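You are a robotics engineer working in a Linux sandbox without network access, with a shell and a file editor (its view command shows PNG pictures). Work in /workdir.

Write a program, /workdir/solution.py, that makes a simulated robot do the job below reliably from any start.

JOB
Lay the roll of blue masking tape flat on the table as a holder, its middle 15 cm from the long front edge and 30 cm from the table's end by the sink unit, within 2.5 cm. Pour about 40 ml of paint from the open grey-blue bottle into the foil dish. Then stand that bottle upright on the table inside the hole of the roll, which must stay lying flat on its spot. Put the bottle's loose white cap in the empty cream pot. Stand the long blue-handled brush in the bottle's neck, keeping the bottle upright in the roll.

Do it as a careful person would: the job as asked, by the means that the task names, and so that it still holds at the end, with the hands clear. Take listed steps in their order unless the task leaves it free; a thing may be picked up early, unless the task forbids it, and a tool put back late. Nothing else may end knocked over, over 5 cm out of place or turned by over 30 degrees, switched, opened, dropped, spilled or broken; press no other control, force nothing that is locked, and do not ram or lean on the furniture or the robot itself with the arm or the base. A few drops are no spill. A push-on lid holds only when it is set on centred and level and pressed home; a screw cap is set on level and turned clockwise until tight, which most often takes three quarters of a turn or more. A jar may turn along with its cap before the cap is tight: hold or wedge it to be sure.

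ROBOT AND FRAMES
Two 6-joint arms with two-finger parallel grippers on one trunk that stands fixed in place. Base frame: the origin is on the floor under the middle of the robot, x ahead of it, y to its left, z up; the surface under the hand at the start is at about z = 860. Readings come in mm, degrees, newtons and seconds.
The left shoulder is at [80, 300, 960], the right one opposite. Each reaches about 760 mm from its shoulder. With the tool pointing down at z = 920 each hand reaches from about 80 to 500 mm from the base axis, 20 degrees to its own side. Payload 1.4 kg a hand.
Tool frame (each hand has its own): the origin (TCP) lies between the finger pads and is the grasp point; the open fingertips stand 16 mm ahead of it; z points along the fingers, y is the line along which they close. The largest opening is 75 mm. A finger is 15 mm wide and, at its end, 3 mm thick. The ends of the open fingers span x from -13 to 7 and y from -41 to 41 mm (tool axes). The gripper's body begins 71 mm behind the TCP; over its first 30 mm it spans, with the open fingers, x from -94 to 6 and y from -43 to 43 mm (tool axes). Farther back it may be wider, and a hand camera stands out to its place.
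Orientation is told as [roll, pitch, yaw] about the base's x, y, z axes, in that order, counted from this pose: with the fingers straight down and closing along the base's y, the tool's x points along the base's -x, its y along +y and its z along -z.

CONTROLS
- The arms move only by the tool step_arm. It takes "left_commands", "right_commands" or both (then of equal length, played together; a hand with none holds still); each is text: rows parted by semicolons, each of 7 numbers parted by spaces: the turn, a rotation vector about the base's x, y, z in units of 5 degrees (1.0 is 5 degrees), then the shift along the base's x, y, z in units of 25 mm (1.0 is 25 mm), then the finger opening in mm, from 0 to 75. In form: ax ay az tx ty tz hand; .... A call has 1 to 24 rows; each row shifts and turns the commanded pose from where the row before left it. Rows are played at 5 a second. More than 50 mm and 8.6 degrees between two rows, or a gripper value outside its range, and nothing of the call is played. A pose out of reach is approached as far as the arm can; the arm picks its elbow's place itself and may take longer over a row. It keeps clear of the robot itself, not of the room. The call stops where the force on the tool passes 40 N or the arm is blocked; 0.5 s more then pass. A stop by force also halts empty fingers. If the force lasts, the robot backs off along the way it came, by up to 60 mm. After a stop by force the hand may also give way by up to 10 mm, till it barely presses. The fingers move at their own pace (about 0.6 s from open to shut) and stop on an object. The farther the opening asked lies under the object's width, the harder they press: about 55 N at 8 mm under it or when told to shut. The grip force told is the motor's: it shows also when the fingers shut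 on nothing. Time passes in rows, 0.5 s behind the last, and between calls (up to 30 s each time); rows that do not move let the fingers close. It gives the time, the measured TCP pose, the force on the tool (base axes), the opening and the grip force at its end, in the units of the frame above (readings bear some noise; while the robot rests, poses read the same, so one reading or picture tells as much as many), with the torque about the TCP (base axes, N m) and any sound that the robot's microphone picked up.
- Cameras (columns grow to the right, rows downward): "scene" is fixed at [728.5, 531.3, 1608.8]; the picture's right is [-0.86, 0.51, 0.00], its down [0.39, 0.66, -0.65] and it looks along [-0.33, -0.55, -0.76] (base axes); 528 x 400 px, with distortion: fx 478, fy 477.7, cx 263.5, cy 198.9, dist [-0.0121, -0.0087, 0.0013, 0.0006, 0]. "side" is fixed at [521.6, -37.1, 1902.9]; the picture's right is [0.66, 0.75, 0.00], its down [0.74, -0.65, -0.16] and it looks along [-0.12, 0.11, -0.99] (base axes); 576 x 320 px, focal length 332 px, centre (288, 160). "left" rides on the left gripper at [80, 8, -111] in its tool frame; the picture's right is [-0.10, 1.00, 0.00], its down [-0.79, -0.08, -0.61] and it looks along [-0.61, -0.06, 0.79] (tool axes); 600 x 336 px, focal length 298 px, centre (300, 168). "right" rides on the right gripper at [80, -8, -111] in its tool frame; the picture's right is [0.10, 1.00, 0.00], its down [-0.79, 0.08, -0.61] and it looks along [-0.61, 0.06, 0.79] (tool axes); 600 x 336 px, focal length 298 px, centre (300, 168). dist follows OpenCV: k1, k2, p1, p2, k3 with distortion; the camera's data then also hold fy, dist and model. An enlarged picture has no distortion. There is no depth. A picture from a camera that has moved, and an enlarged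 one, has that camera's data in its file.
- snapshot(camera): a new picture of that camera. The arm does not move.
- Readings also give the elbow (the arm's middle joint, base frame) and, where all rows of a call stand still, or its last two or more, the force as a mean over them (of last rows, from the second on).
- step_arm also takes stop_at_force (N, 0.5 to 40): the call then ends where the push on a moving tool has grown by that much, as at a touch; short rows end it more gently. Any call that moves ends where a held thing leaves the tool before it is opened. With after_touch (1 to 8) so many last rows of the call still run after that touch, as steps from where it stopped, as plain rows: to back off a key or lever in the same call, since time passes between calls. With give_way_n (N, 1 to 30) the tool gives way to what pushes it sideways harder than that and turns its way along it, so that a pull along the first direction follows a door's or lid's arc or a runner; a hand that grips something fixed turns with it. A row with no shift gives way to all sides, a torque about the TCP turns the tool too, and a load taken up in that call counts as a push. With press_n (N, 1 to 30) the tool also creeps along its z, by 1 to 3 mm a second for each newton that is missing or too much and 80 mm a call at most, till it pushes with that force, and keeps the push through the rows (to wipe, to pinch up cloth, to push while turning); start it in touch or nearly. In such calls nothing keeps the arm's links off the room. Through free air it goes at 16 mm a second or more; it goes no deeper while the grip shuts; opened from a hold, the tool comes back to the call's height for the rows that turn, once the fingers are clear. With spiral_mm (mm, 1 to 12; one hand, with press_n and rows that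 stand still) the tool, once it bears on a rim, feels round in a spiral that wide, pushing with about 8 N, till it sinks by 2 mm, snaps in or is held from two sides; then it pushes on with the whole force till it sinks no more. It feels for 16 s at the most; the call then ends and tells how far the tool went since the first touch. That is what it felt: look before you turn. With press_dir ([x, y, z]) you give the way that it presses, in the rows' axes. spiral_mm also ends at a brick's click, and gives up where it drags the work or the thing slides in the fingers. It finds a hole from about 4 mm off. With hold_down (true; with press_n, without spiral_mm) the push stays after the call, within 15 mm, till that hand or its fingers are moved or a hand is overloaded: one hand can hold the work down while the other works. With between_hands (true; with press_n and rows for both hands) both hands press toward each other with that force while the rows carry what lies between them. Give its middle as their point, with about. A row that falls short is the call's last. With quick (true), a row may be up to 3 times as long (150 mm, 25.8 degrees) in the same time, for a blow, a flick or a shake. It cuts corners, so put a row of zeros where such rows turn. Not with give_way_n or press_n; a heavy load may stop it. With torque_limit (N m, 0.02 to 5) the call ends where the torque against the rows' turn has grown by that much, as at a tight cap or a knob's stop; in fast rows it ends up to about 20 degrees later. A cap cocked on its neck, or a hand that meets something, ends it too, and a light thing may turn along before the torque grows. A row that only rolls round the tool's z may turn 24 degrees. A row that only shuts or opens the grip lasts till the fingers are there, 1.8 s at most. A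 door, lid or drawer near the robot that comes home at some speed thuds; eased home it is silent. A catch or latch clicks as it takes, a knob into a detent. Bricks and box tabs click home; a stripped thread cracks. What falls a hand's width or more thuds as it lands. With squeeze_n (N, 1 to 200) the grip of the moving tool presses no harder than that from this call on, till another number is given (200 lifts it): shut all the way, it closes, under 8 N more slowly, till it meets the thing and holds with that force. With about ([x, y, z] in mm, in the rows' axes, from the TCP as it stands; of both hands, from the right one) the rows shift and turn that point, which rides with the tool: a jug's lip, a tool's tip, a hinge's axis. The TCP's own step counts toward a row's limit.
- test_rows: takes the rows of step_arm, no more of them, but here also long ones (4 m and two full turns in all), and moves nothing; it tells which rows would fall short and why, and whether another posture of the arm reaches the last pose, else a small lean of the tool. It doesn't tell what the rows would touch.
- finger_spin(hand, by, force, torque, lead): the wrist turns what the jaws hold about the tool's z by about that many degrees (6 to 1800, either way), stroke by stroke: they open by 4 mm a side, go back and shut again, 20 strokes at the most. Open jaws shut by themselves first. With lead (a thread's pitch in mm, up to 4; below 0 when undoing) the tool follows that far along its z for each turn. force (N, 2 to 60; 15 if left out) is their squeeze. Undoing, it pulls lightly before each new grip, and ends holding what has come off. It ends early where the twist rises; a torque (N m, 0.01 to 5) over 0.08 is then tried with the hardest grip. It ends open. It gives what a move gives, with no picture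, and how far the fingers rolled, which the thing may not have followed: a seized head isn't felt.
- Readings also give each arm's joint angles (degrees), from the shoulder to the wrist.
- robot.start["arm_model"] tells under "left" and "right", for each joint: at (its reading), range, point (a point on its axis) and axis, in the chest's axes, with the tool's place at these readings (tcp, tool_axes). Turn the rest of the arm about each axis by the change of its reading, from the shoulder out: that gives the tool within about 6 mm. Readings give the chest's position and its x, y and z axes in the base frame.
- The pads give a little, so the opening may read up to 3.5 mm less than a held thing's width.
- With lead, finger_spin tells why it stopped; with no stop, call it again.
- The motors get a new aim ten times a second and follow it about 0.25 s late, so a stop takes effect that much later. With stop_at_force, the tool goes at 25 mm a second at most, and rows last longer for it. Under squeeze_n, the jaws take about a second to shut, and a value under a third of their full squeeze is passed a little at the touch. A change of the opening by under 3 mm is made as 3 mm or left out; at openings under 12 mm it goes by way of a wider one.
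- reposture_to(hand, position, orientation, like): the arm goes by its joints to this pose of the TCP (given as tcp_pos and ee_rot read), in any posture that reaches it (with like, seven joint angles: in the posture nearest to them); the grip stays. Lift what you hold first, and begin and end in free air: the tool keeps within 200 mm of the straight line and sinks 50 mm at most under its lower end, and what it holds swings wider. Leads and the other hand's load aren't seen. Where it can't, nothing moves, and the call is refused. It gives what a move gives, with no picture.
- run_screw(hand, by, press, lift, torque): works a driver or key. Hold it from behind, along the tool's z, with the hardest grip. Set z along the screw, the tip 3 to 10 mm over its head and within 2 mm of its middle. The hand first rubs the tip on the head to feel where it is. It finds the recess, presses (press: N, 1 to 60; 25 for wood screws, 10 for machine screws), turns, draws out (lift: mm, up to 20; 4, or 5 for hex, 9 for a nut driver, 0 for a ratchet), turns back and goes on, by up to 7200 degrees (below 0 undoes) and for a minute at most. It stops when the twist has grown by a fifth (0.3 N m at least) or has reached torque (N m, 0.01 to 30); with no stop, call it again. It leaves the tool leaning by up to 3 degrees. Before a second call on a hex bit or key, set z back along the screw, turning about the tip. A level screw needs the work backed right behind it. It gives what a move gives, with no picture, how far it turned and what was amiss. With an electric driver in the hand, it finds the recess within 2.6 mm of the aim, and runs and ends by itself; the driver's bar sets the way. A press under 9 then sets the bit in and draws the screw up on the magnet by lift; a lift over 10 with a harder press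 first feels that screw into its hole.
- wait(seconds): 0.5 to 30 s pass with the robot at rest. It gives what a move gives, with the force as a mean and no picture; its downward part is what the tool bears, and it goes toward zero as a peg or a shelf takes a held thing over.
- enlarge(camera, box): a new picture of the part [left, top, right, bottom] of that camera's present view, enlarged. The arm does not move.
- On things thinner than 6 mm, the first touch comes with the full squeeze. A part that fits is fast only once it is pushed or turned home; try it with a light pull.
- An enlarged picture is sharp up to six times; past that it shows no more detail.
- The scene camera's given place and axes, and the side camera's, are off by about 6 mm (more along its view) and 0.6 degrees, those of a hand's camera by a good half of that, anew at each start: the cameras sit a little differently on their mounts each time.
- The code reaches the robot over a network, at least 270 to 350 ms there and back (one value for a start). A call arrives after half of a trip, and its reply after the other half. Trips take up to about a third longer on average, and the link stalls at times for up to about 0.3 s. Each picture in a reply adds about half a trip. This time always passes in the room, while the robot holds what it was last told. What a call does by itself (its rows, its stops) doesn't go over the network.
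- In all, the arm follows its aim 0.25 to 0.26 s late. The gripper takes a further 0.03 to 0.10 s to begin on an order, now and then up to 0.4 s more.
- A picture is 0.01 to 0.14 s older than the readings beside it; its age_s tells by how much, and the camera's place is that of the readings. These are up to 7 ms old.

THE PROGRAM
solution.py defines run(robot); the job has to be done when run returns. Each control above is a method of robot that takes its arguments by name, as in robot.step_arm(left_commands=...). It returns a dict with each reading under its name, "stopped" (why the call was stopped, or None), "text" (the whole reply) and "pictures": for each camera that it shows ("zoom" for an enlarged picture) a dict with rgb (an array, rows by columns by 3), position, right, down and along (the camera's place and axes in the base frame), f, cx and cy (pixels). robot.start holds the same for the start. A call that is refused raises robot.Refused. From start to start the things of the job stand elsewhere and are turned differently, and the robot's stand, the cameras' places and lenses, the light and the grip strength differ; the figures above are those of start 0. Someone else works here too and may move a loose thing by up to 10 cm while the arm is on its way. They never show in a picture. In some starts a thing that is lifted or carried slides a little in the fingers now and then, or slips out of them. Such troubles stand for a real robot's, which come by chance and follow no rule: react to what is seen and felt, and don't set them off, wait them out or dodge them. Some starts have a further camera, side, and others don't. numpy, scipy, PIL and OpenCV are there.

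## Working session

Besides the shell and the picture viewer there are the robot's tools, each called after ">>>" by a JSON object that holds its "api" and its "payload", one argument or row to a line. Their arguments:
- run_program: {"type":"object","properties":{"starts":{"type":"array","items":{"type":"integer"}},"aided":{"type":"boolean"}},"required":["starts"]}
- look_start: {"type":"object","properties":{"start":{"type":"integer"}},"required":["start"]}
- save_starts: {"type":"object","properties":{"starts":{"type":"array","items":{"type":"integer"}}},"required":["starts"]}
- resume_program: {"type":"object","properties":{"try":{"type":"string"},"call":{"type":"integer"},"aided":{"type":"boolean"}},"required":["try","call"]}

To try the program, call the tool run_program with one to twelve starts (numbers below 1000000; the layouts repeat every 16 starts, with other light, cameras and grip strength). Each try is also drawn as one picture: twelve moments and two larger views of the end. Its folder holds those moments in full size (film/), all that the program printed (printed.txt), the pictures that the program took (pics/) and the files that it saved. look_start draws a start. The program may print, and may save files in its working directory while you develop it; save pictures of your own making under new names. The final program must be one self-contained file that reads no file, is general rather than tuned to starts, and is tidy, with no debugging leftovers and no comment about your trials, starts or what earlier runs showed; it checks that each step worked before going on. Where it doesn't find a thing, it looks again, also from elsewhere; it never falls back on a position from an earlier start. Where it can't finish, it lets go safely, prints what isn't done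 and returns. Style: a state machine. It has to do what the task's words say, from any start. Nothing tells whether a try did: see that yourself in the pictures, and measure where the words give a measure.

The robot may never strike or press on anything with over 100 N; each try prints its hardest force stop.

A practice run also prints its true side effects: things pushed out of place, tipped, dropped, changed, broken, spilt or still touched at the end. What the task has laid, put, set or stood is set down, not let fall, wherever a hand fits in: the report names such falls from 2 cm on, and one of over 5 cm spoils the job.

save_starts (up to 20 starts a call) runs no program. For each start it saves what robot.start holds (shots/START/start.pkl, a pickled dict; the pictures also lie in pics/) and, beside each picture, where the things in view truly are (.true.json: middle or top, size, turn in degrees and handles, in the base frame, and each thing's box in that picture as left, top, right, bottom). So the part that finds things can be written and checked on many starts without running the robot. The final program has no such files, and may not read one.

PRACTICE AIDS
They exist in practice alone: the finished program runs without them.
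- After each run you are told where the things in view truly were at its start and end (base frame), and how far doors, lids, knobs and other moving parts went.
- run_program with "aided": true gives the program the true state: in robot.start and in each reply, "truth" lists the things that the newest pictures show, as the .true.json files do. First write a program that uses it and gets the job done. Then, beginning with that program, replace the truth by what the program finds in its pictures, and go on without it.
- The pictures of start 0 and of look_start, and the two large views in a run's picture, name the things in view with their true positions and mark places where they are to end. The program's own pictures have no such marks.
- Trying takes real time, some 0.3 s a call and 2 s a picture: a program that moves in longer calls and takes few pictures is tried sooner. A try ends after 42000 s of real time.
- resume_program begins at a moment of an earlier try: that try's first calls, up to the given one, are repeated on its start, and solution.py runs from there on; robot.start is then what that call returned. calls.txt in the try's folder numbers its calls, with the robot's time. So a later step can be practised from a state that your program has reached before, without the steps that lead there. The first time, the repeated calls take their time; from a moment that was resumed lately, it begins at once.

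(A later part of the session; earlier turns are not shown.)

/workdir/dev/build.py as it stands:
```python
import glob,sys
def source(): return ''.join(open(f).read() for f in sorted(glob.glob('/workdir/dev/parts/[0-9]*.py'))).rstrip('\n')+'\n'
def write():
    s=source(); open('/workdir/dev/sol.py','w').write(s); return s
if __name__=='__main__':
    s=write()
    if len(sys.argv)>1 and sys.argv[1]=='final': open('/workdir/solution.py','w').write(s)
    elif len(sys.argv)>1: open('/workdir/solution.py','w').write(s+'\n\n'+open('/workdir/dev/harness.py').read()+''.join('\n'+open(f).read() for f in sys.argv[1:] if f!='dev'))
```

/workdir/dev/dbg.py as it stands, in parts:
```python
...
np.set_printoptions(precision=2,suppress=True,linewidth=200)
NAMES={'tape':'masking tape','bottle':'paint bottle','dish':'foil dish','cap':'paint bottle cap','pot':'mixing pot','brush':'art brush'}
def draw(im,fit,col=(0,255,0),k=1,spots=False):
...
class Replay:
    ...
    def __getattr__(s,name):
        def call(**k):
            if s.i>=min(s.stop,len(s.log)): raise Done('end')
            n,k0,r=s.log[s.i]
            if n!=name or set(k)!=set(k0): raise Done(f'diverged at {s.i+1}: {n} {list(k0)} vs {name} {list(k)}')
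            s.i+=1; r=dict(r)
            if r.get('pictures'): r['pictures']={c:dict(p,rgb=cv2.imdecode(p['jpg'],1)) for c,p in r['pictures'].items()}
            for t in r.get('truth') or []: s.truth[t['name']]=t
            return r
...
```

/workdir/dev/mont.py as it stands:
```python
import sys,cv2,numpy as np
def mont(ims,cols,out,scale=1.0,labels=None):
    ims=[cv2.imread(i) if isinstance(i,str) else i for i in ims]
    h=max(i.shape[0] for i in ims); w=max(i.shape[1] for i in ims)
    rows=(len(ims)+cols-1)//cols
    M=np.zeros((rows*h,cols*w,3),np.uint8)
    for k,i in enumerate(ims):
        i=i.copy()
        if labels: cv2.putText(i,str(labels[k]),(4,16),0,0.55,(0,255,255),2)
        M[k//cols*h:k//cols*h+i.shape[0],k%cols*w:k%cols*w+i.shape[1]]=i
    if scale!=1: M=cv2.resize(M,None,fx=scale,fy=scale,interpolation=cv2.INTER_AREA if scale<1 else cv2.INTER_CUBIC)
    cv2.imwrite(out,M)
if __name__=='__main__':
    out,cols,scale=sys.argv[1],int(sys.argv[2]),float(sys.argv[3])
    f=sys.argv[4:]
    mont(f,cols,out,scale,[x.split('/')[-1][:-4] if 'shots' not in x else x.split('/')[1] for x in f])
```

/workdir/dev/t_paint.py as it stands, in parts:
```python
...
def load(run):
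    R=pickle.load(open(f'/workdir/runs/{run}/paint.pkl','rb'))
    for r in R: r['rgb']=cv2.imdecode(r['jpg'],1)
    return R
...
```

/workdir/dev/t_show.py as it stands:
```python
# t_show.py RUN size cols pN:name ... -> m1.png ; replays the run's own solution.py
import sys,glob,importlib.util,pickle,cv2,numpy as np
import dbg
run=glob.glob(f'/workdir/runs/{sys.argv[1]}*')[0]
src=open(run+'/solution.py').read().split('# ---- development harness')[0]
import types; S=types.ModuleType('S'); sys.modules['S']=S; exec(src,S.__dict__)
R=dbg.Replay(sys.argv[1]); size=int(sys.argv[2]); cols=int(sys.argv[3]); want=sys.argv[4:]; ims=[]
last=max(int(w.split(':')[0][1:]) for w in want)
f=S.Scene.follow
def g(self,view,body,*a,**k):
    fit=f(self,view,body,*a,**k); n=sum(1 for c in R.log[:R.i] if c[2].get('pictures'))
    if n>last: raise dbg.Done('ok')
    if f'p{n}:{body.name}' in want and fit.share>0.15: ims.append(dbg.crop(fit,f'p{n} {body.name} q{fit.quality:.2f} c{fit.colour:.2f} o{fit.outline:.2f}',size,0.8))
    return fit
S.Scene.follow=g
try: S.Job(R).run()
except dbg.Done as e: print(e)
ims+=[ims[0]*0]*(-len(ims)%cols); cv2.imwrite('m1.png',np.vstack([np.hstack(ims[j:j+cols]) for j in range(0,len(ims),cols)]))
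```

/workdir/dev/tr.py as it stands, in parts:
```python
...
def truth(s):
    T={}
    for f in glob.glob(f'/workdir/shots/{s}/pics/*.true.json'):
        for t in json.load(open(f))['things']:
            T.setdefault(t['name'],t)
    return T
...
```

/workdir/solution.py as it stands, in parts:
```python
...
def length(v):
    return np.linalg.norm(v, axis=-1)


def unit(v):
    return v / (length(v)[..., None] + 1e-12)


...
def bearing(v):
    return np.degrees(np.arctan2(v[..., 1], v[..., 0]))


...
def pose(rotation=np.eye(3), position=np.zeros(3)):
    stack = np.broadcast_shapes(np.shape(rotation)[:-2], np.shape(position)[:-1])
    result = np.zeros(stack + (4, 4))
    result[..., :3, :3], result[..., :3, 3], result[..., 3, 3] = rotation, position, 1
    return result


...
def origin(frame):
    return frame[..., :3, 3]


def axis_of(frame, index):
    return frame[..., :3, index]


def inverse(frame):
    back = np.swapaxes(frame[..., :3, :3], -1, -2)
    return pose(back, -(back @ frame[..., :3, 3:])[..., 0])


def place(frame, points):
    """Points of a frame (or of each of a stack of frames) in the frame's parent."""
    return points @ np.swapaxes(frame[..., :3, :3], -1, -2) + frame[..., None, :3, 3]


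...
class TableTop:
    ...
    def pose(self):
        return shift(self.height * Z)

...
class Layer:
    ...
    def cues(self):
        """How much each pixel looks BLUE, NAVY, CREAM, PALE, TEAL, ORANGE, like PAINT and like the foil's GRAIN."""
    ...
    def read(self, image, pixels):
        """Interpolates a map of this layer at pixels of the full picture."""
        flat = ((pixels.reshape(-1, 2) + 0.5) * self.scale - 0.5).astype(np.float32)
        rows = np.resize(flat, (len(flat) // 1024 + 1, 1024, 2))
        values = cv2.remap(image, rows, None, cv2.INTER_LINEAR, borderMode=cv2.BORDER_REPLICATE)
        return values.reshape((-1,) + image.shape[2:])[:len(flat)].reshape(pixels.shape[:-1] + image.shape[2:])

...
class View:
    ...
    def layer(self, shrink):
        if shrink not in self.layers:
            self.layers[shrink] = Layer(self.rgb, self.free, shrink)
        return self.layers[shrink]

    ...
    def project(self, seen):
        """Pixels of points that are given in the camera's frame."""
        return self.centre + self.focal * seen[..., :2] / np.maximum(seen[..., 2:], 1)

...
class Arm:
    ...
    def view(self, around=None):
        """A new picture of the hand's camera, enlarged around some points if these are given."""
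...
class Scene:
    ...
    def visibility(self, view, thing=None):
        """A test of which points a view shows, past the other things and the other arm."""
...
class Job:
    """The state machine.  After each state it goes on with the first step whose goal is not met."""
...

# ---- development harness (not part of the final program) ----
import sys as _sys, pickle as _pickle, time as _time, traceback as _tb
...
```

View /workdir/dev/m1.png

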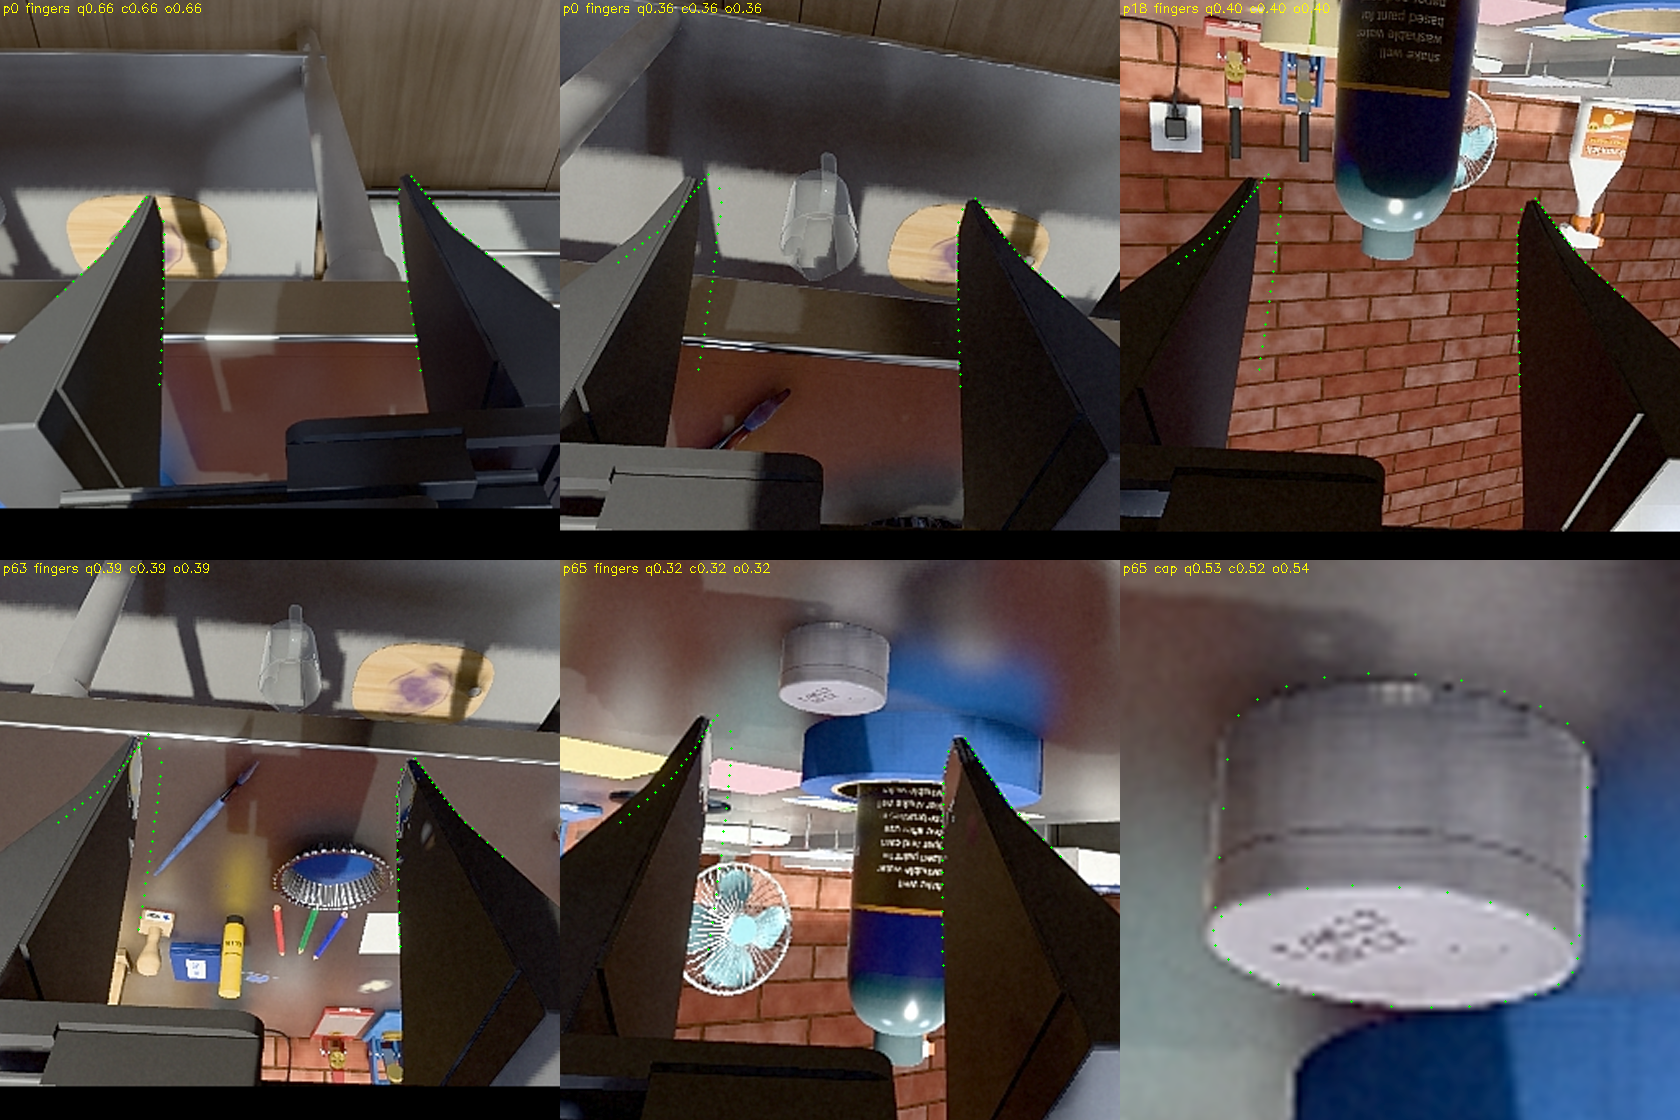

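```bash
cd /workdir/dev; python t_show.py 020_start195 500 3 p67:brush p68:brush p69:brush p77:brush p79:brush p74:brush; cp m1.png m2.png;  python t_show.py 020_start206 500 4 p64:brush p65:brush p66:brush p72:brush p80:brush p82:brush; python - <<'EOF'
import cv2,numpy as np
a=cv2.imread('/workdir/dev/m2.png'); b=cv2.imread('/workdir/dev/m1.png')
print(a.shape,b.shape)
EOF
```

```text
ok
Setback while trying to stand the brush in the bottle: the brush has slid in the fingers
Setback while trying to stand the brush in the bottle: the right arm does not reach
ok
(1000, 1500, 3) (1000, 2000, 3)
```

View /workdir/dev/m2.png

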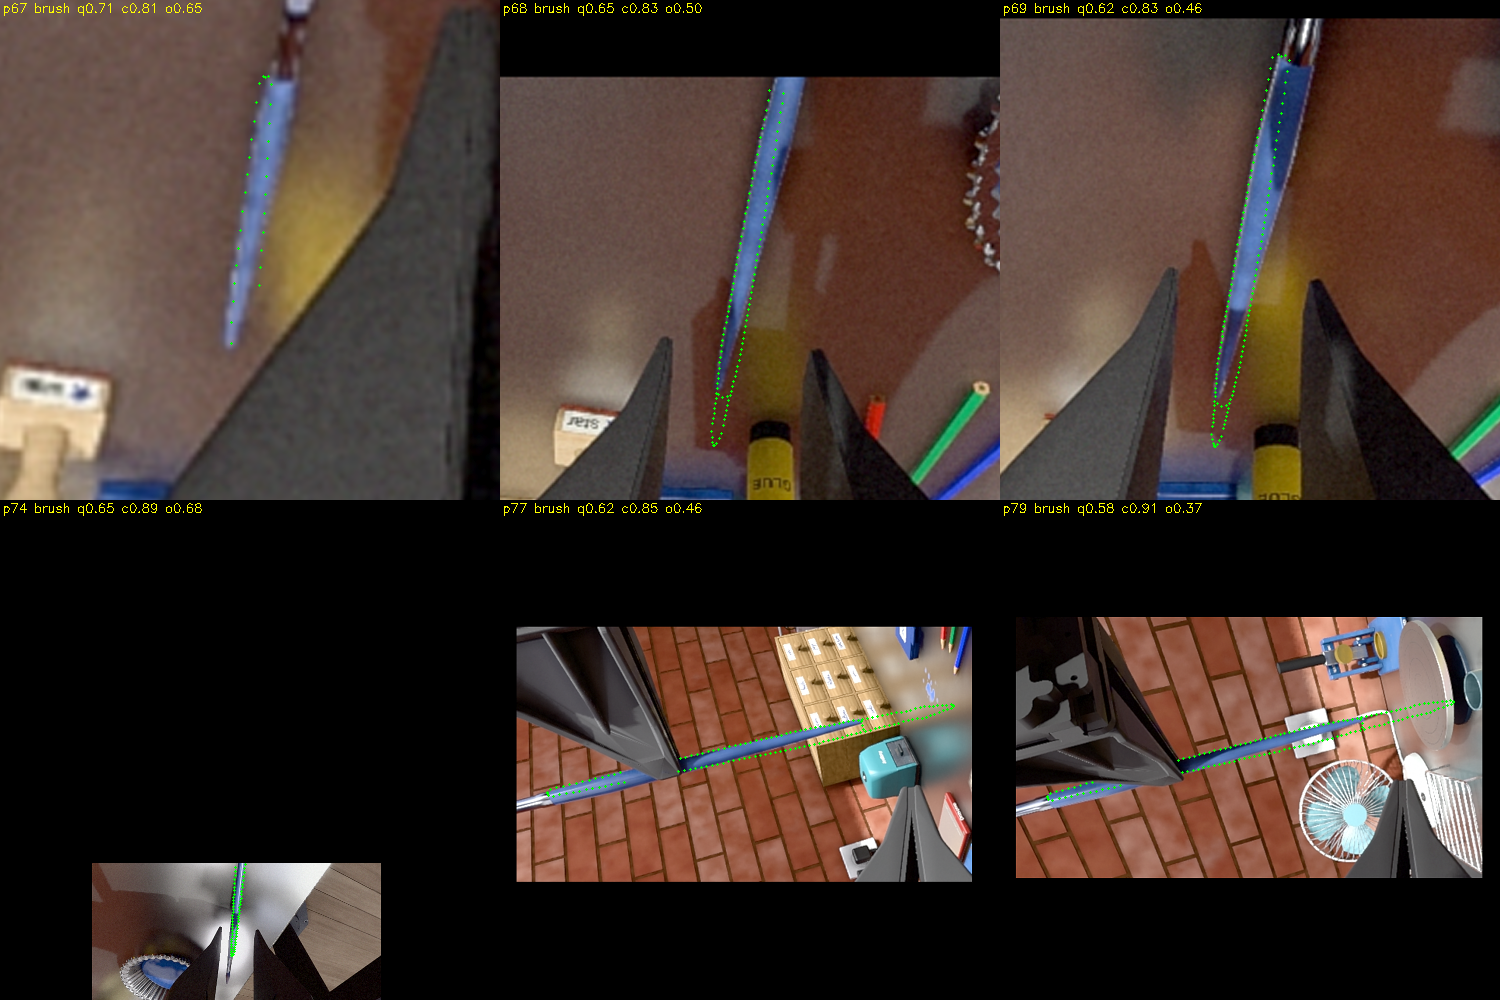

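View /workdir/dev/m1.png

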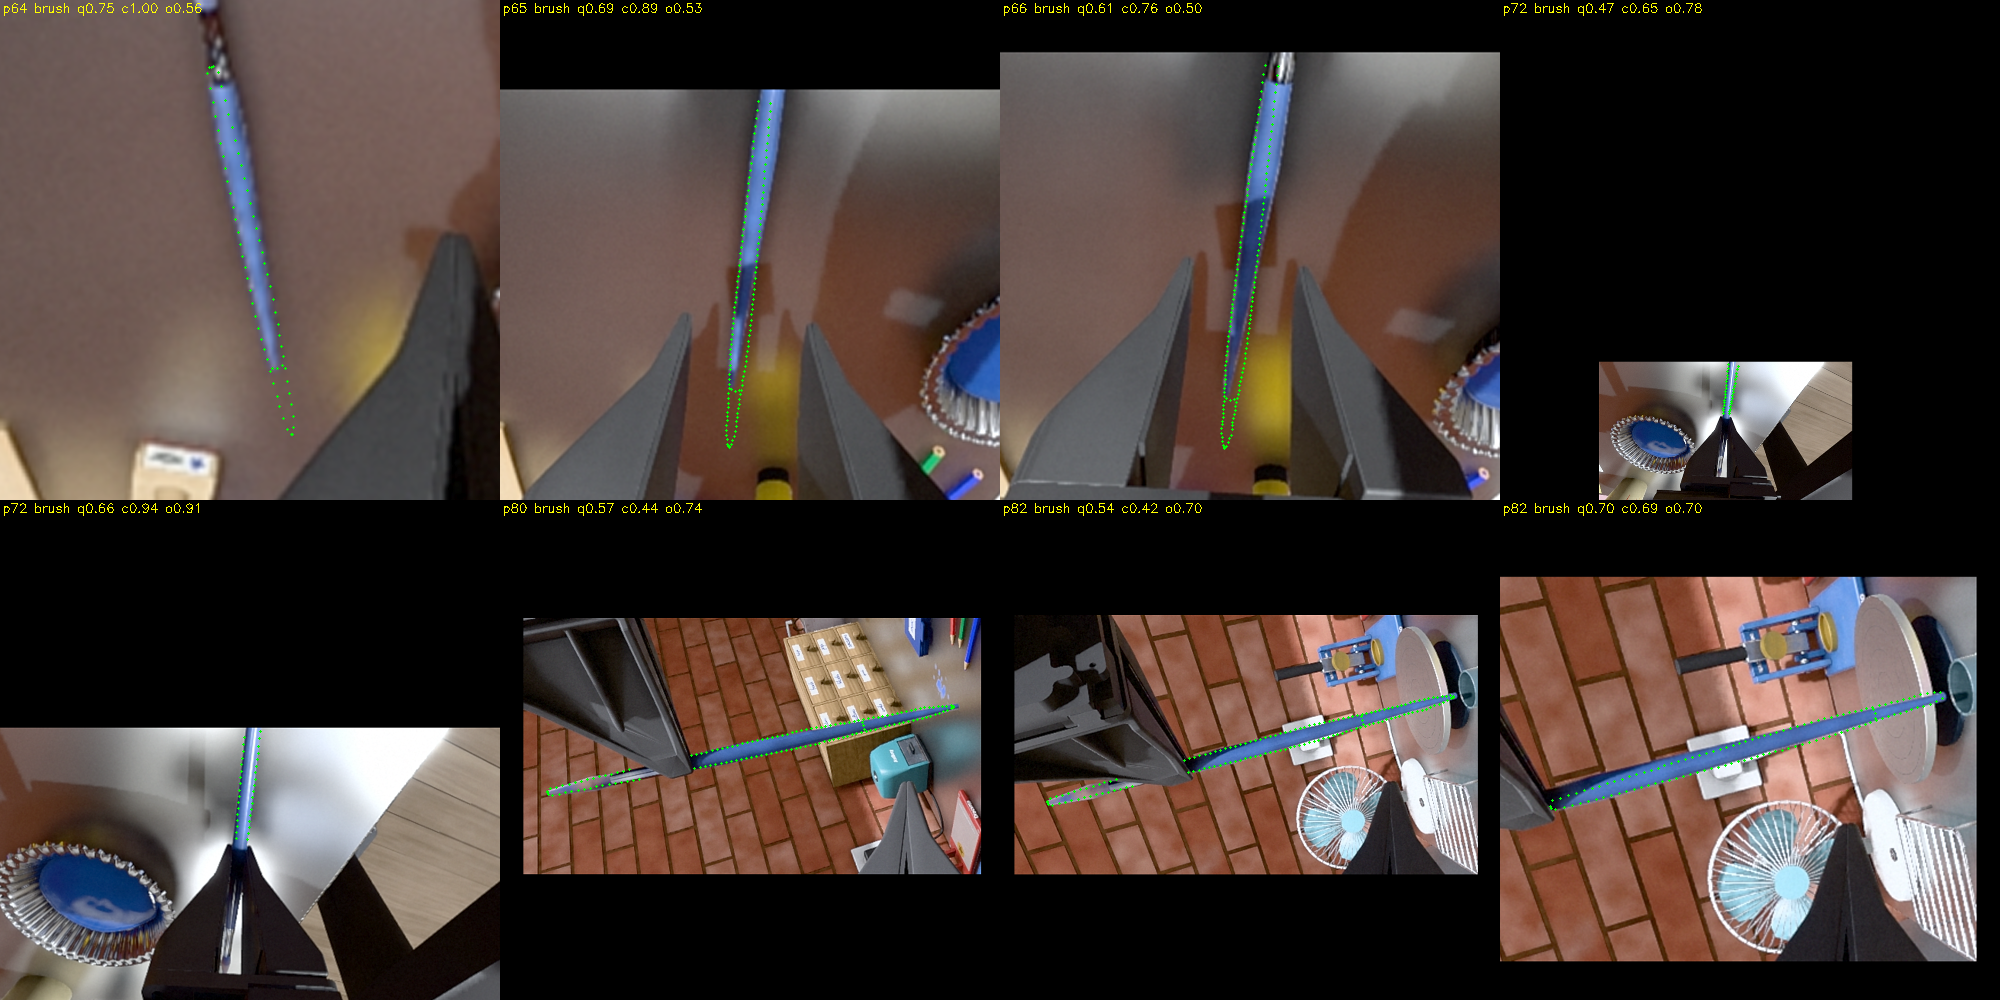

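```bash
cd /workdir/dev; cat > t_strips.py <<'EOF'
import sys,glob,pickle,cv2,types,io,contextlib,numpy as np
import dbg
out=[]
for run in sys.argv[2:]:
    name=run.split('/')[-1]
    src=open(run+'/solution.py').read().split('# ---- development harness')[0]
    S=types.ModuleType('S'); sys.modules['S']=S; exec(src,S.__dict__)
    R=dbg.Replay(name); f=S.Scene.follow
    for t in R.start.get('truth') or []: R.truth[t['name']]=t
    def g(self,view,body,*a,**k):
        fit=f(self,view,body,*a,**k)
        if body.name=='brush' and fit.good:
            n=sum(1 for c in R.log[:R.i] if c[2].get('pictures')); fr=fit.pose; Z=S.Z
            across=S.unit(np.cross(Z,S.origin(S.inverse(fr)@view.pose())))
            al=np.arange(-120,346.); ac=np.arange(-12,12.1,.5)
            P=S.place(fr,(al[:,None,None]*Z+ac[:,None]*across).reshape(-1,3))
            px=view.project(S.place(S.inverse(view.pose()),P)).reshape(len(al),len(ac),2); L=view.layer(1)
            vis=self.visibility(view,body)(P).reshape(len(al),-1)
            t=R.truth.get('art brush'); held=body.carrier is not self.top
            yaw=t['yaw_deg'] if 'yaw_deg' in t else t.get('yaw',t.get('turn'))
            dy=abs((S.bearing(S.axis_of(fr,2))-yaw+180)%360-180)
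            out.append(dict(run=name,n=n,rgb=L.read(L.rgb,px).astype(np.uint8),blue=(255*L.read(np.ascontiguousarray(L.cues[...,0]),px)).astype(np.uint8),vis=vis,res=view.focal/S.length(P.reshape(len(al),-1,3)[:,24]-S.origin(view.pose())),
                held=held,steep=abs(S.axis_of(fr,2)[2])>.5,dy=dy,err=S.length(body.middle-t['centre']),q=fit.quality,fore=S.length(np.cross(S.axis_of(fr,2),S.unit(body.middle-S.origin(view.pose()))))))
        return fit
    S.Scene.follow=g
    try:
        with contextlib.redirect_stdout(io.StringIO()): S.Job(R).run()
    except dbg.Done as e: print(name,e)
    except Exception as e: print(name,'ERR',repr(e))
pickle.dump(out,open(sys.argv[1],'wb')); print(len(out))
EOF
python - <<'EOF'
import pickle
d=pickle.load(open('/workdir/runs/020_start195/log.pkl','rb')); print([t for t in d['start']['truth'] if t['name']=='art brush'])
EOF
(OMP_NUM_THREADS=1 python t_strips.py s1.pkl ../runs/020_start* > s1.txt 2>&1 &) ; OMP_NUM_THREADS=1 timeout 560 python t_strips.py s2.pkl ../runs/019_start{177,182,183,185,186,188,189,191} ../runs/018_start{160,162,164}; cat s1.txt
```

```text
[{'name': 'art brush', 'centre': [583.0, -337.0, 865.0], 'size': [225.0, 9.0, 10.0], 'yaw': 173.0, 'tilt': 0, 'foot_top_z': [860.0, 870.0]}]
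216<string>:723: RuntimeWarning: Mean of empty slice.
numpy/_core/_methods.py:144: RuntimeWarning: invalid value encountered in scalar divide
  ret = ret.dtype.type(ret / rcount)
```

```bash
cd /workdir/dev; sleep 100; cat s1.txt; for r in 020_start203; do sed -n 723p ../runs/$r/solution.py; done; cat > t_strips2.py <<'EOF'
import pickle,cv2,numpy as np
D=pickle.load(open('s1.pkl','rb'))+pickle.load(open('s2.pkl','rb'))
print(len(D))
import collections
c=collections.defaultdict(list)
for d in D:
    if not d['steep']: c[d['run']].append(('F' if d['dy']>90 else '.'))
for k,v in c.items(): print(k,''.join(v))
rng=np.random.default_rng(0)
sel=[d for d in D if d['vis'][120:286,24].mean()>.7]
sel=[sel[i] for i in rng.choice(len(sel),28,replace=False)]
ims=[]
for d in sel:
    a=d['rgb'][...,::-1].transpose(1,0,2)*(0.4+0.6*d['vis'].T[...,None]); b=np.dstack([d['blue'].T]*3)
    im=np.hstack([a,b]).astype(np.uint8).copy(); cv2.putText(im,f"{d['run'][-3:]} p{d['n']} {d['res'][200]:.1f} {'F' if d['dy']>90 and not d['steep'] else ''}",(2,12),0,.4,(0,255,255),1); ims.append(im)
cv2.imwrite('m1.png',np.hstack([np.vstack(ims[:14]),np.vstack(ims[14:])]))
EOF
python t_strips2.py
```

```text
246
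        template, view, layer, moved = self.template, self.view, self.coarse, self.now @ twist(twists)
462
020_start192 ..................
020_start193 ....................
020_start194 ................
020_start195 FFFFFFFFFFFFFFFFFFF...........
020_start196 ................
020_start197 ...........
020_start198 ............
020_start200 ..............
020_start202 ..............
020_start203 .........
020_start206 FFFFFFFFFFFFFFFFFFFFFFFFFFFF
020_start207 ............
019_start177 ....................
019_start182 .............
019_start183 ....................
019_start185 .............FF
019_start186 ............
019_start188 ..........
019_start189 ............
019_start191 ............
018_start160 ........................
018_start162 ................
018_start164 ..................
```

View /workdir/dev/m1.png

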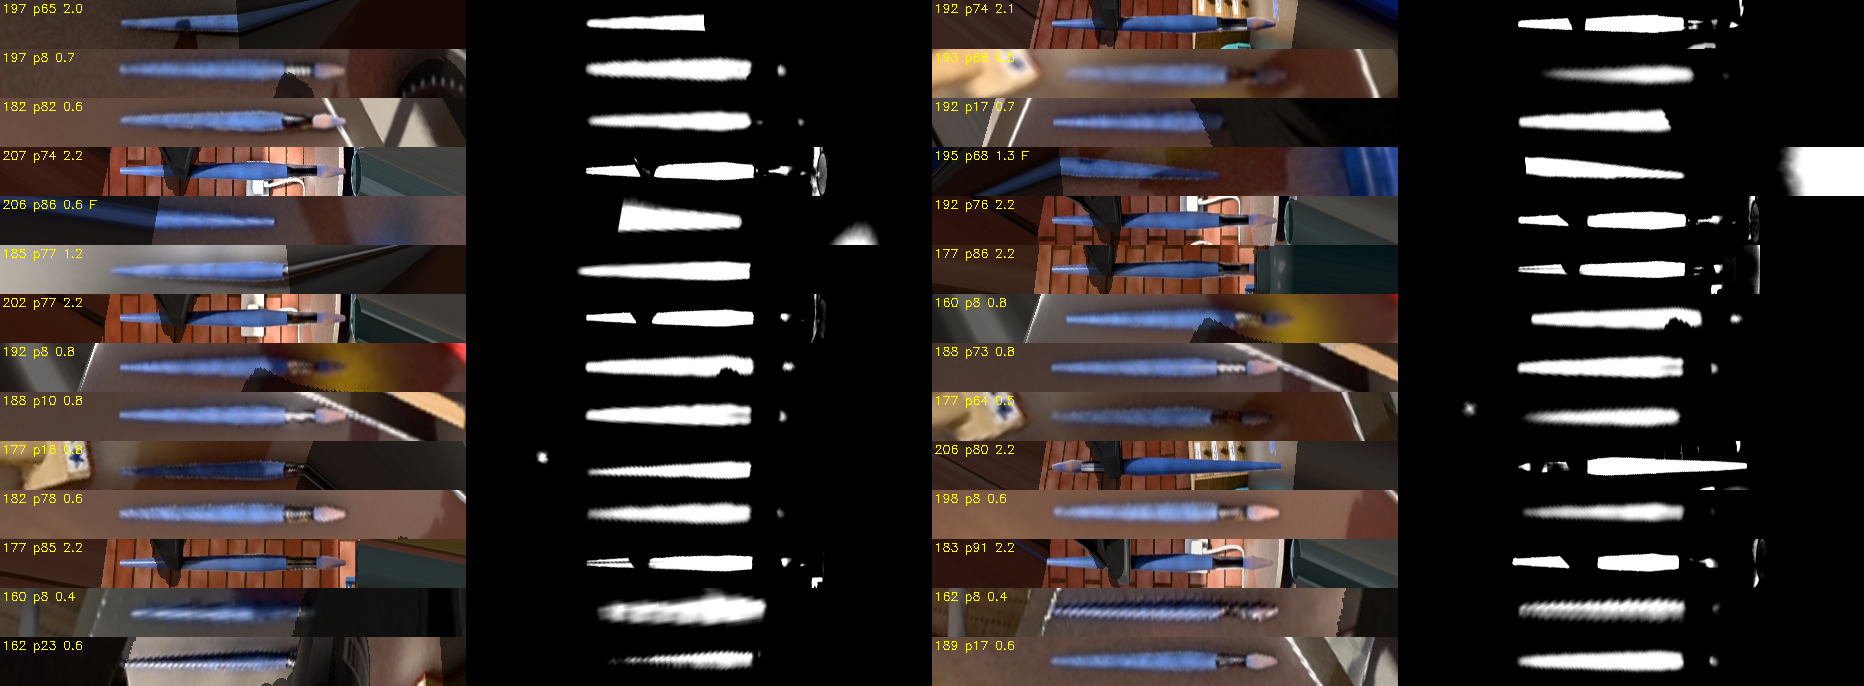

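```bash
cd /workdir/dev; cat > t_strips3.py <<'EOF'
import pickle,cv2,numpy as np,sys
np.set_printoptions(precision=2,suppress=True,linewidth=200)
D=pickle.load(open('s1.pkl','rb'))+pickle.load(open('s2.pkl','rb'))
prof=np.array([(1.7, 0), (3.2, 55), (4.2, 110), (4.5, 135), (3.5, 166)])
al=np.arange(-120,346.); H=np.arange(-30,197,2.); due=2*np.interp(H,prof[:,1],prof[:,0],0,0)
def rho(d,z,c):
    w=d['blue'][:,8:-8].sum(1)/255*.5; v=d['vis'][:,16:-16].all(1); i=np.clip(np.round(z+120).astype(int),0,465)
    w,v=w[i],v[i]
    if v.sum()<3: return 1
    a,b=w[v]-w[v].mean(),due[v]-due[v].mean()
    return (a@b+c)/(np.sqrt((a@a)*(b@b))+c)
bad=lambda d:d['run'][-3:] in('195','206')
G=[d for d in D if not bad(d)]
for c in (10,30):
  print('c',c)
  for name,z in (('right',H),('flip',166-H),('midflip',225-H),('+10',H+10),('-10',H-10),('+20',H+20),('-20',H-20),('+35',H+35),('-35',H-35)):
    r=np.array([rho(d,z,c) for d in G]); print(name,np.percentile(r,[0,1,3,10,50,90,97,100]))
for d in G:
    r=rho(d,H,20)
    if r<.8: print(d['run'],d['n'],round(r,2),round(rho(d,166-H,20),2),'res',d['res'][200].round(1),'held',d['held'],'err',round(d['err']),'q',round(d['q'],2),'vis',d['vis'][120:286,24].mean().round(2),'fore',round(d['fore'],2))
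for run in('195','206'): print(run,[(d['n'],round(float(rho(d,H,20)),2)) for d in D if d['run'][-3:]==run])
EOF
python t_strips3.py
```

```text
c 10
right [0.1  0.49 0.7  0.8  0.95 0.99 0.99 1.  ]
flip [-0.9  -0.51 -0.14  0.21  0.66  0.88  0.93  0.97]
midflip [-0.74 -0.37  0.02  0.38  0.6   0.87  0.95  1.  ]
+10 [0.1  0.48 0.6  0.72 0.85 0.96 0.99 1.  ]
-10 [-0.29  0.37  0.53  0.7   0.86  0.96  0.99  1.  ]
+20 [0.06 0.18 0.44 0.55 0.71 0.95 0.99 1.  ]
-20 [-0.34  0.02  0.21  0.43  0.69  0.93  0.98  0.99]
+35 [-0.51 -0.23  0.01  0.22  0.46  0.94  0.99  1.  ]
-35 [-0.52 -0.43 -0.33 -0.15  0.39  0.89  0.99  1.  ]
c 30
right [0.45 0.53 0.72 0.81 0.95 0.99 1.   1.  ]
flip [-0.83 -0.4   0.01  0.39  0.68  0.9   0.94  0.97]
midflip [-0.58 -0.3   0.1   0.42  0.62  0.89  0.96  1.  ]
+10 [0.36 0.51 0.61 0.73 0.86 0.96 0.99 1.  ]
-10 [-0.16  0.44  0.54  0.71  0.87  0.96  0.99  1.  ]
+20 [0.15 0.31 0.47 0.56 0.72 0.95 0.99 1.  ]
-20 [-0.23  0.05  0.24  0.46  0.7   0.93  0.99  1.  ]
+35 [-0.33 -0.01  0.11  0.25  0.47  0.95  0.99  1.  ]
-35 [-0.48 -0.35 -0.25 -0.1   0.43  0.9   0.99  1.  ]
020_start193 16 0.73 0.51 res 0.5 held False err 19 q 0.37 vis 0.44 fore 0.67
020_start193 16 0.73 0.14 res 0.7 held False err 20 q 0.67 vis 1.0 fore 0.61
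020_start193 16 0.51 -0.05 res 0.6 held False err 19 q 0.57 vis 1.0 fore 0.79
020_start193 23 0.67 0.14 res 0.5 held False err 20 q 0.42 vis 0.44 fore 0.72
020_start193 25 0.75 0.11 res 0.5 held False err 20 q 0.53 vis 1.0 fore 0.55
020_start193 65 0.7 0.48 res 0.3 held False err 21 q 0.33 vis 0.45 fore 0.64
020_start193 74 0.7 -0.05 res 0.5 held False err 21 q 0.54 vis 1.0 fore 0.55
020_start193 76 0.55 0.01 res 1.5 held False err 19 q 0.4 vis 1.0 fore 0.39
020_start193 88 0.8 0.55 res 1.0 held True err 21 q 0.65 vis 0.53 fore 0.87
020_start194 21 0.4 -0.15 res 1.3 held False err 15 q 0.66 vis 0.42 fore 0.94
020_start194 68 0.75 0.78 res 1.7 held True err 16 q 0.55 vis 0.29 fore 0.59
020_start194 78 0.8 0.83 res 1.0 held True err 13 q 0.64 vis 0.48 fore 0.86
020_start196 76 0.76 0.28 res 2.2 held True err 2 q 0.85 vis 0.83 fore 1.0
020_start197 8 0.78 0.27 res 0.4 held False err 5 q 0.58 vis 1.0 fore 0.4
020_start197 15 0.77 0.27 res 0.5 held False err 11 q 0.37 vis 0.91 fore 0.32
020_start197 72 0.8 0.69 res 1.0 held True err 13 q 0.65 vis 0.51 fore 0.87
020_start198 15 0.73 0.11 res 0.5 held False err 5 q 0.47 vis 1.0 fore 0.38
020_start198 76 0.51 0.72 res 1.0 held True err 11 q 0.63 vis 0.51 fore 0.72
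020_start200 8 0.59 0.4 res 0.4 held False err 23 q 0.69 vis 1.0 fore 0.55
020_start203 74 0.79 0.79 res 1.0 held True err 7 q 0.61 vis 0.49 fore 0.85
019_start177 75 0.48 -0.02 res 1.5 held False err 7 q 0.39 vis 1.0 fore 0.4
019_start182 15 0.72 0.17 res 0.5 held False err 4 q 0.41 vis 1.0 fore 0.37
019_start182 92 0.5 0.7 res 1.0 held True err 10 q 0.63 vis 0.49 fore 0.72
019_start183 19 0.77 -0.16 res 0.7 held False err 7 q 0.87 vis 0.75 fore 1.0
019_start183 89 0.68 0.61 res 2.2 held True err 16 q 0.55 vis 0.84 fore 1.0
019_start183 91 0.73 0.43 res 2.2 held True err 13 q 0.71 vis 0.83 fore 1.0
019_start183 92 0.78 0.48 res 2.3 held True err 13 q 0.73 vis 0.81 fore 0.99
019_start185 74 0.76 0.09 res 1.5 held False err 7 q 0.61 vis 1.0 fore 0.54
019_start191 79 0.73 0.75 res 1.0 held True err 4 q 0.46 vis 0.49 fore 0.86
018_start160 8 0.78 0.21 res 0.4 held False err 4 q 0.63 vis 1.0 fore 1.0
018_start160 8 0.8 0.81 res 0.9 held False err 11 q 0.35 vis 0.19 fore 1.0
018_start160 88 0.39 0.88 res 2.2 held True err 13 q 0.61 vis 0.3 fore 0.99
018_start160 94 0.72 0.7 res 1.0 held True err 11 q 0.63 vis 0.49 fore 0.84
018_start162 86 0.78 0.77 res 1.0 held True err 11 q 0.64 vis 0.49 fore 0.85
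018_start164 85 0.73 0.82 res 1.0 held True err 2 q 0.63 vis 0.5 fore 0.85
195 [(8, 0.41), (8, 0.51), (8, -0.32), (10, 0.91), (15, 0.8), (17, 0.84), (21, -0.0), (23, 0.79), (57, 0.7), (59, 0.62), (67, 0.59), (68, 0.47), (69, 0.44), (70, 0.92), (71, 0.97), (72, 0.74), (73, 0.84), (74, 0.84), (75, 0.25), (77, 0.6), (79, 0.72), (80, 0.49), (91, 0.92), (91, 0.94), (91, 0.95), (91, 0.92), (92, 0.81), (94, 0.93), (96, 0.93), (97, 0.89), (99, 0.86), (101, 0.88), (103, 0.89)]
206 [(8, 0.63), (8, 0.67), (8, 0.65), (10, 0.74), (17, 0.75), (23, 0.8), (56, 0.75), (64, 0.73), (65, 0.5), (66, 0.4), (67, 0.87), (69, 0.78), (70, 0.84), (71, 0.82), (72, 0.15), (72, 0.12), (73, 0.19), (75, 0.64), (76, 0.81), (77, 0.79), (78, 0.21), (80, 0.58), (82, 0.61), (82, 0.43), (83, 0.77), (84, 0.54), (85, 0.82), (86, 0.63), (87, 0.4), (88, -0.1), (89, 0.03), (90, 0.14), (92, -0.06), (92, 0.42), (98, 0.63)]
```

```bash
cd /workdir/dev; cat > t_strips4.py <<'EOF'
import pickle,cv2,numpy as np,sys
np.set_printoptions(precision=2,suppress=True,linewidth=200)
D=pickle.load(open('s1.pkl','rb'))+pickle.load(open('s2.pkl','rb'))
prof=np.array([(1.7, 0), (3.2, 55), (4.2, 110), (4.5, 135), (3.5, 166)])
al=np.arange(-120,346.); H=np.arange(8,160,2.); due=2*np.interp(H,prof[:,1],prof[:,0],0,0)
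def beta(d,z,c):
    w=d['blue'][:,8:-8].sum(1)/255*.5; v=d['vis'][:,16:-16].all(1); i=np.clip(np.round(z+120).astype(int),0,465)
    w,v=w[i],v[i]
    if v.sum()<3: return 1
    v=v&(w>0.25*np.median(w[v]))
    if v.sum()<3: return 1
    a,b=w[v]-w[v].mean(),due[v]-due[v].mean()
    return (a@b+c)/(np.sqrt((a@a)*(b@b))+c)
bad=lambda d:d['run'][-3:] in('195','206')
G=[d for d in D if not bad(d)]
for c in (5,15):
  print('c',c)
  for name,z in (('right',H),('flip',166-H),('midflip',225-H),('+20',H+20),('-20',H-20)):
    r=np.array([beta(d,z,c) for d in G]); print(name,np.percentile(r,[0,1,3,10,50,70,80,90,97,100]))
for d in G:
    r=beta(d,H,10)
    if r<.45: print(d['run'],d['n'],round(r,2),round(beta(d,166-H,10),2),'res',d['res'][200].round(1),'held',d['held'],'err',round(d['err']),'q',round(d['q'],2),'vis',d['vis'][120:286,24].mean().round(2),'fore',round(d['fore'],2))
for run in('195','206'): print(run,[(d['n'],round(float(beta(d,H,10)),2)) for d in D if d['run'][-3:]==run])
EOF
python t_strips4.py
```

```text
c 5
right [-0.17 -0.08  0.25  0.77  0.97  0.98  0.99  0.99  0.99  1.  ]
flip [-0.92 -0.89 -0.85 -0.79 -0.67 -0.43 -0.11  0.53  0.93  1.  ]
midflip [-0.63 -0.36 -0.27  0.03  0.63  0.76  0.86  0.93  1.    1.  ]
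+20 [-0.47 -0.39 -0.05  0.34  0.78  0.89  0.94  0.98  0.99  1.  ]
-20 [-0.35  0.04  0.31  0.57  0.92  0.94  0.95  0.97  0.99  1.  ]
c 15
right [-0.02  0.17  0.31  0.81  0.98  0.98  0.99  0.99  1.    1.  ]
flip [-0.88 -0.81 -0.76 -0.7  -0.56 -0.18  0.21  0.74  0.96  1.  ]
midflip [-0.31 -0.16 -0.01  0.26  0.71  0.83  0.91  0.96  1.    1.  ]
+20 [-0.27 -0.08  0.16  0.45  0.81  0.91  0.96  0.98  0.99  1.  ]
-20 [0.06 0.27 0.43 0.71 0.93 0.94 0.96 0.98 0.99 1.  ]
020_start192 78 0.22 0.16 res 1.0 held True err 9 q 0.62 vis 0.48 fore 0.86
020_start194 68 0.08 0.03 res 1.7 held True err 16 q 0.55 vis 0.29 fore 0.59
020_start194 78 0.16 0.54 res 1.0 held True err 13 q 0.64 vis 0.48 fore 0.86
020_start196 78 0.13 0.72 res 1.0 held True err 5 q 0.64 vis 0.49 fore 0.86
020_start198 76 0.06 0.85 res 1.0 held True err 11 q 0.63 vis 0.51 fore 0.72
020_start203 74 0.14 -0.02 res 1.0 held True err 7 q 0.61 vis 0.49 fore 0.85
019_start182 92 -0.03 0.82 res 1.0 held True err 10 q 0.63 vis 0.49 fore 0.72
019_start183 93 0.41 0.23 res 1.0 held True err 5 q 0.65 vis 0.5 fore 0.87
019_start185 86 0.29 0.64 res 1.0 held True err 5 q 0.63 vis 0.5 fore 0.86
019_start188 82 0.37 0.62 res 1.0 held True err 5 q 0.66 vis 0.49 fore 0.86
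019_start191 79 0.12 0.39 res 1.0 held True err 4 q 0.46 vis 0.49 fore 0.86
018_start160 88 0.1 0.83 res 2.2 held True err 13 q 0.61 vis 0.3 fore 0.99
018_start160 94 0.14 -0.25 res 1.0 held True err 11 q 0.63 vis 0.49 fore 0.84
018_start162 86 0.27 0.5 res 1.0 held True err 11 q 0.64 vis 0.49 fore 0.85
018_start164 85 -0.06 0.57 res 1.0 held True err 2 q 0.63 vis 0.5 fore 0.85
195 [(8, -0.75), (8, -0.7), (8, -0.58), (10, 0.12), (15, 0.92), (17, -0.44), (21, -0.31), (23, -0.29), (57, 0.54), (59, -0.7), (67, -0.83), (68, -0.76), (69, -0.74), (70, 0.85), (71, 0.95), (72, -0.4), (73, -0.14), (74, 0.18), (75, -0.08), (77, -0.65), (79, -0.5), (80, -0.62), (91, 0.66), (91, 0.62), (91, 0.79), (91, 0.63), (92, 0.77), (94, 0.91), (96, 0.92), (97, 0.62), (99, 0.72), (101, 0.73), (103, 0.76)]
206 [(8, -0.66), (8, -0.74), (8, -0.51), (10, -0.63), (17, -0.6), (23, -0.45), (56, -0.51), (64, -0.61), (65, -0.78), (66, -0.78), (67, 0.76), (69, -0.36), (70, 0.01), (71, 0.13), (72, -0.19), (72, -0.19), (73, -0.11), (75, 0.66), (76, 0.76), (77, 0.6), (78, -0.08), (80, 0.73), (82, 0.68), (82, -0.62), (83, 0.68), (84, 0.34), (85, 0.8), (86, -0.71), (87, -0.66), (88, -0.85), (89, -0.82), (90, -0.19), (92, -0.75), (92, -0.59), (98, -0.04)]
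```

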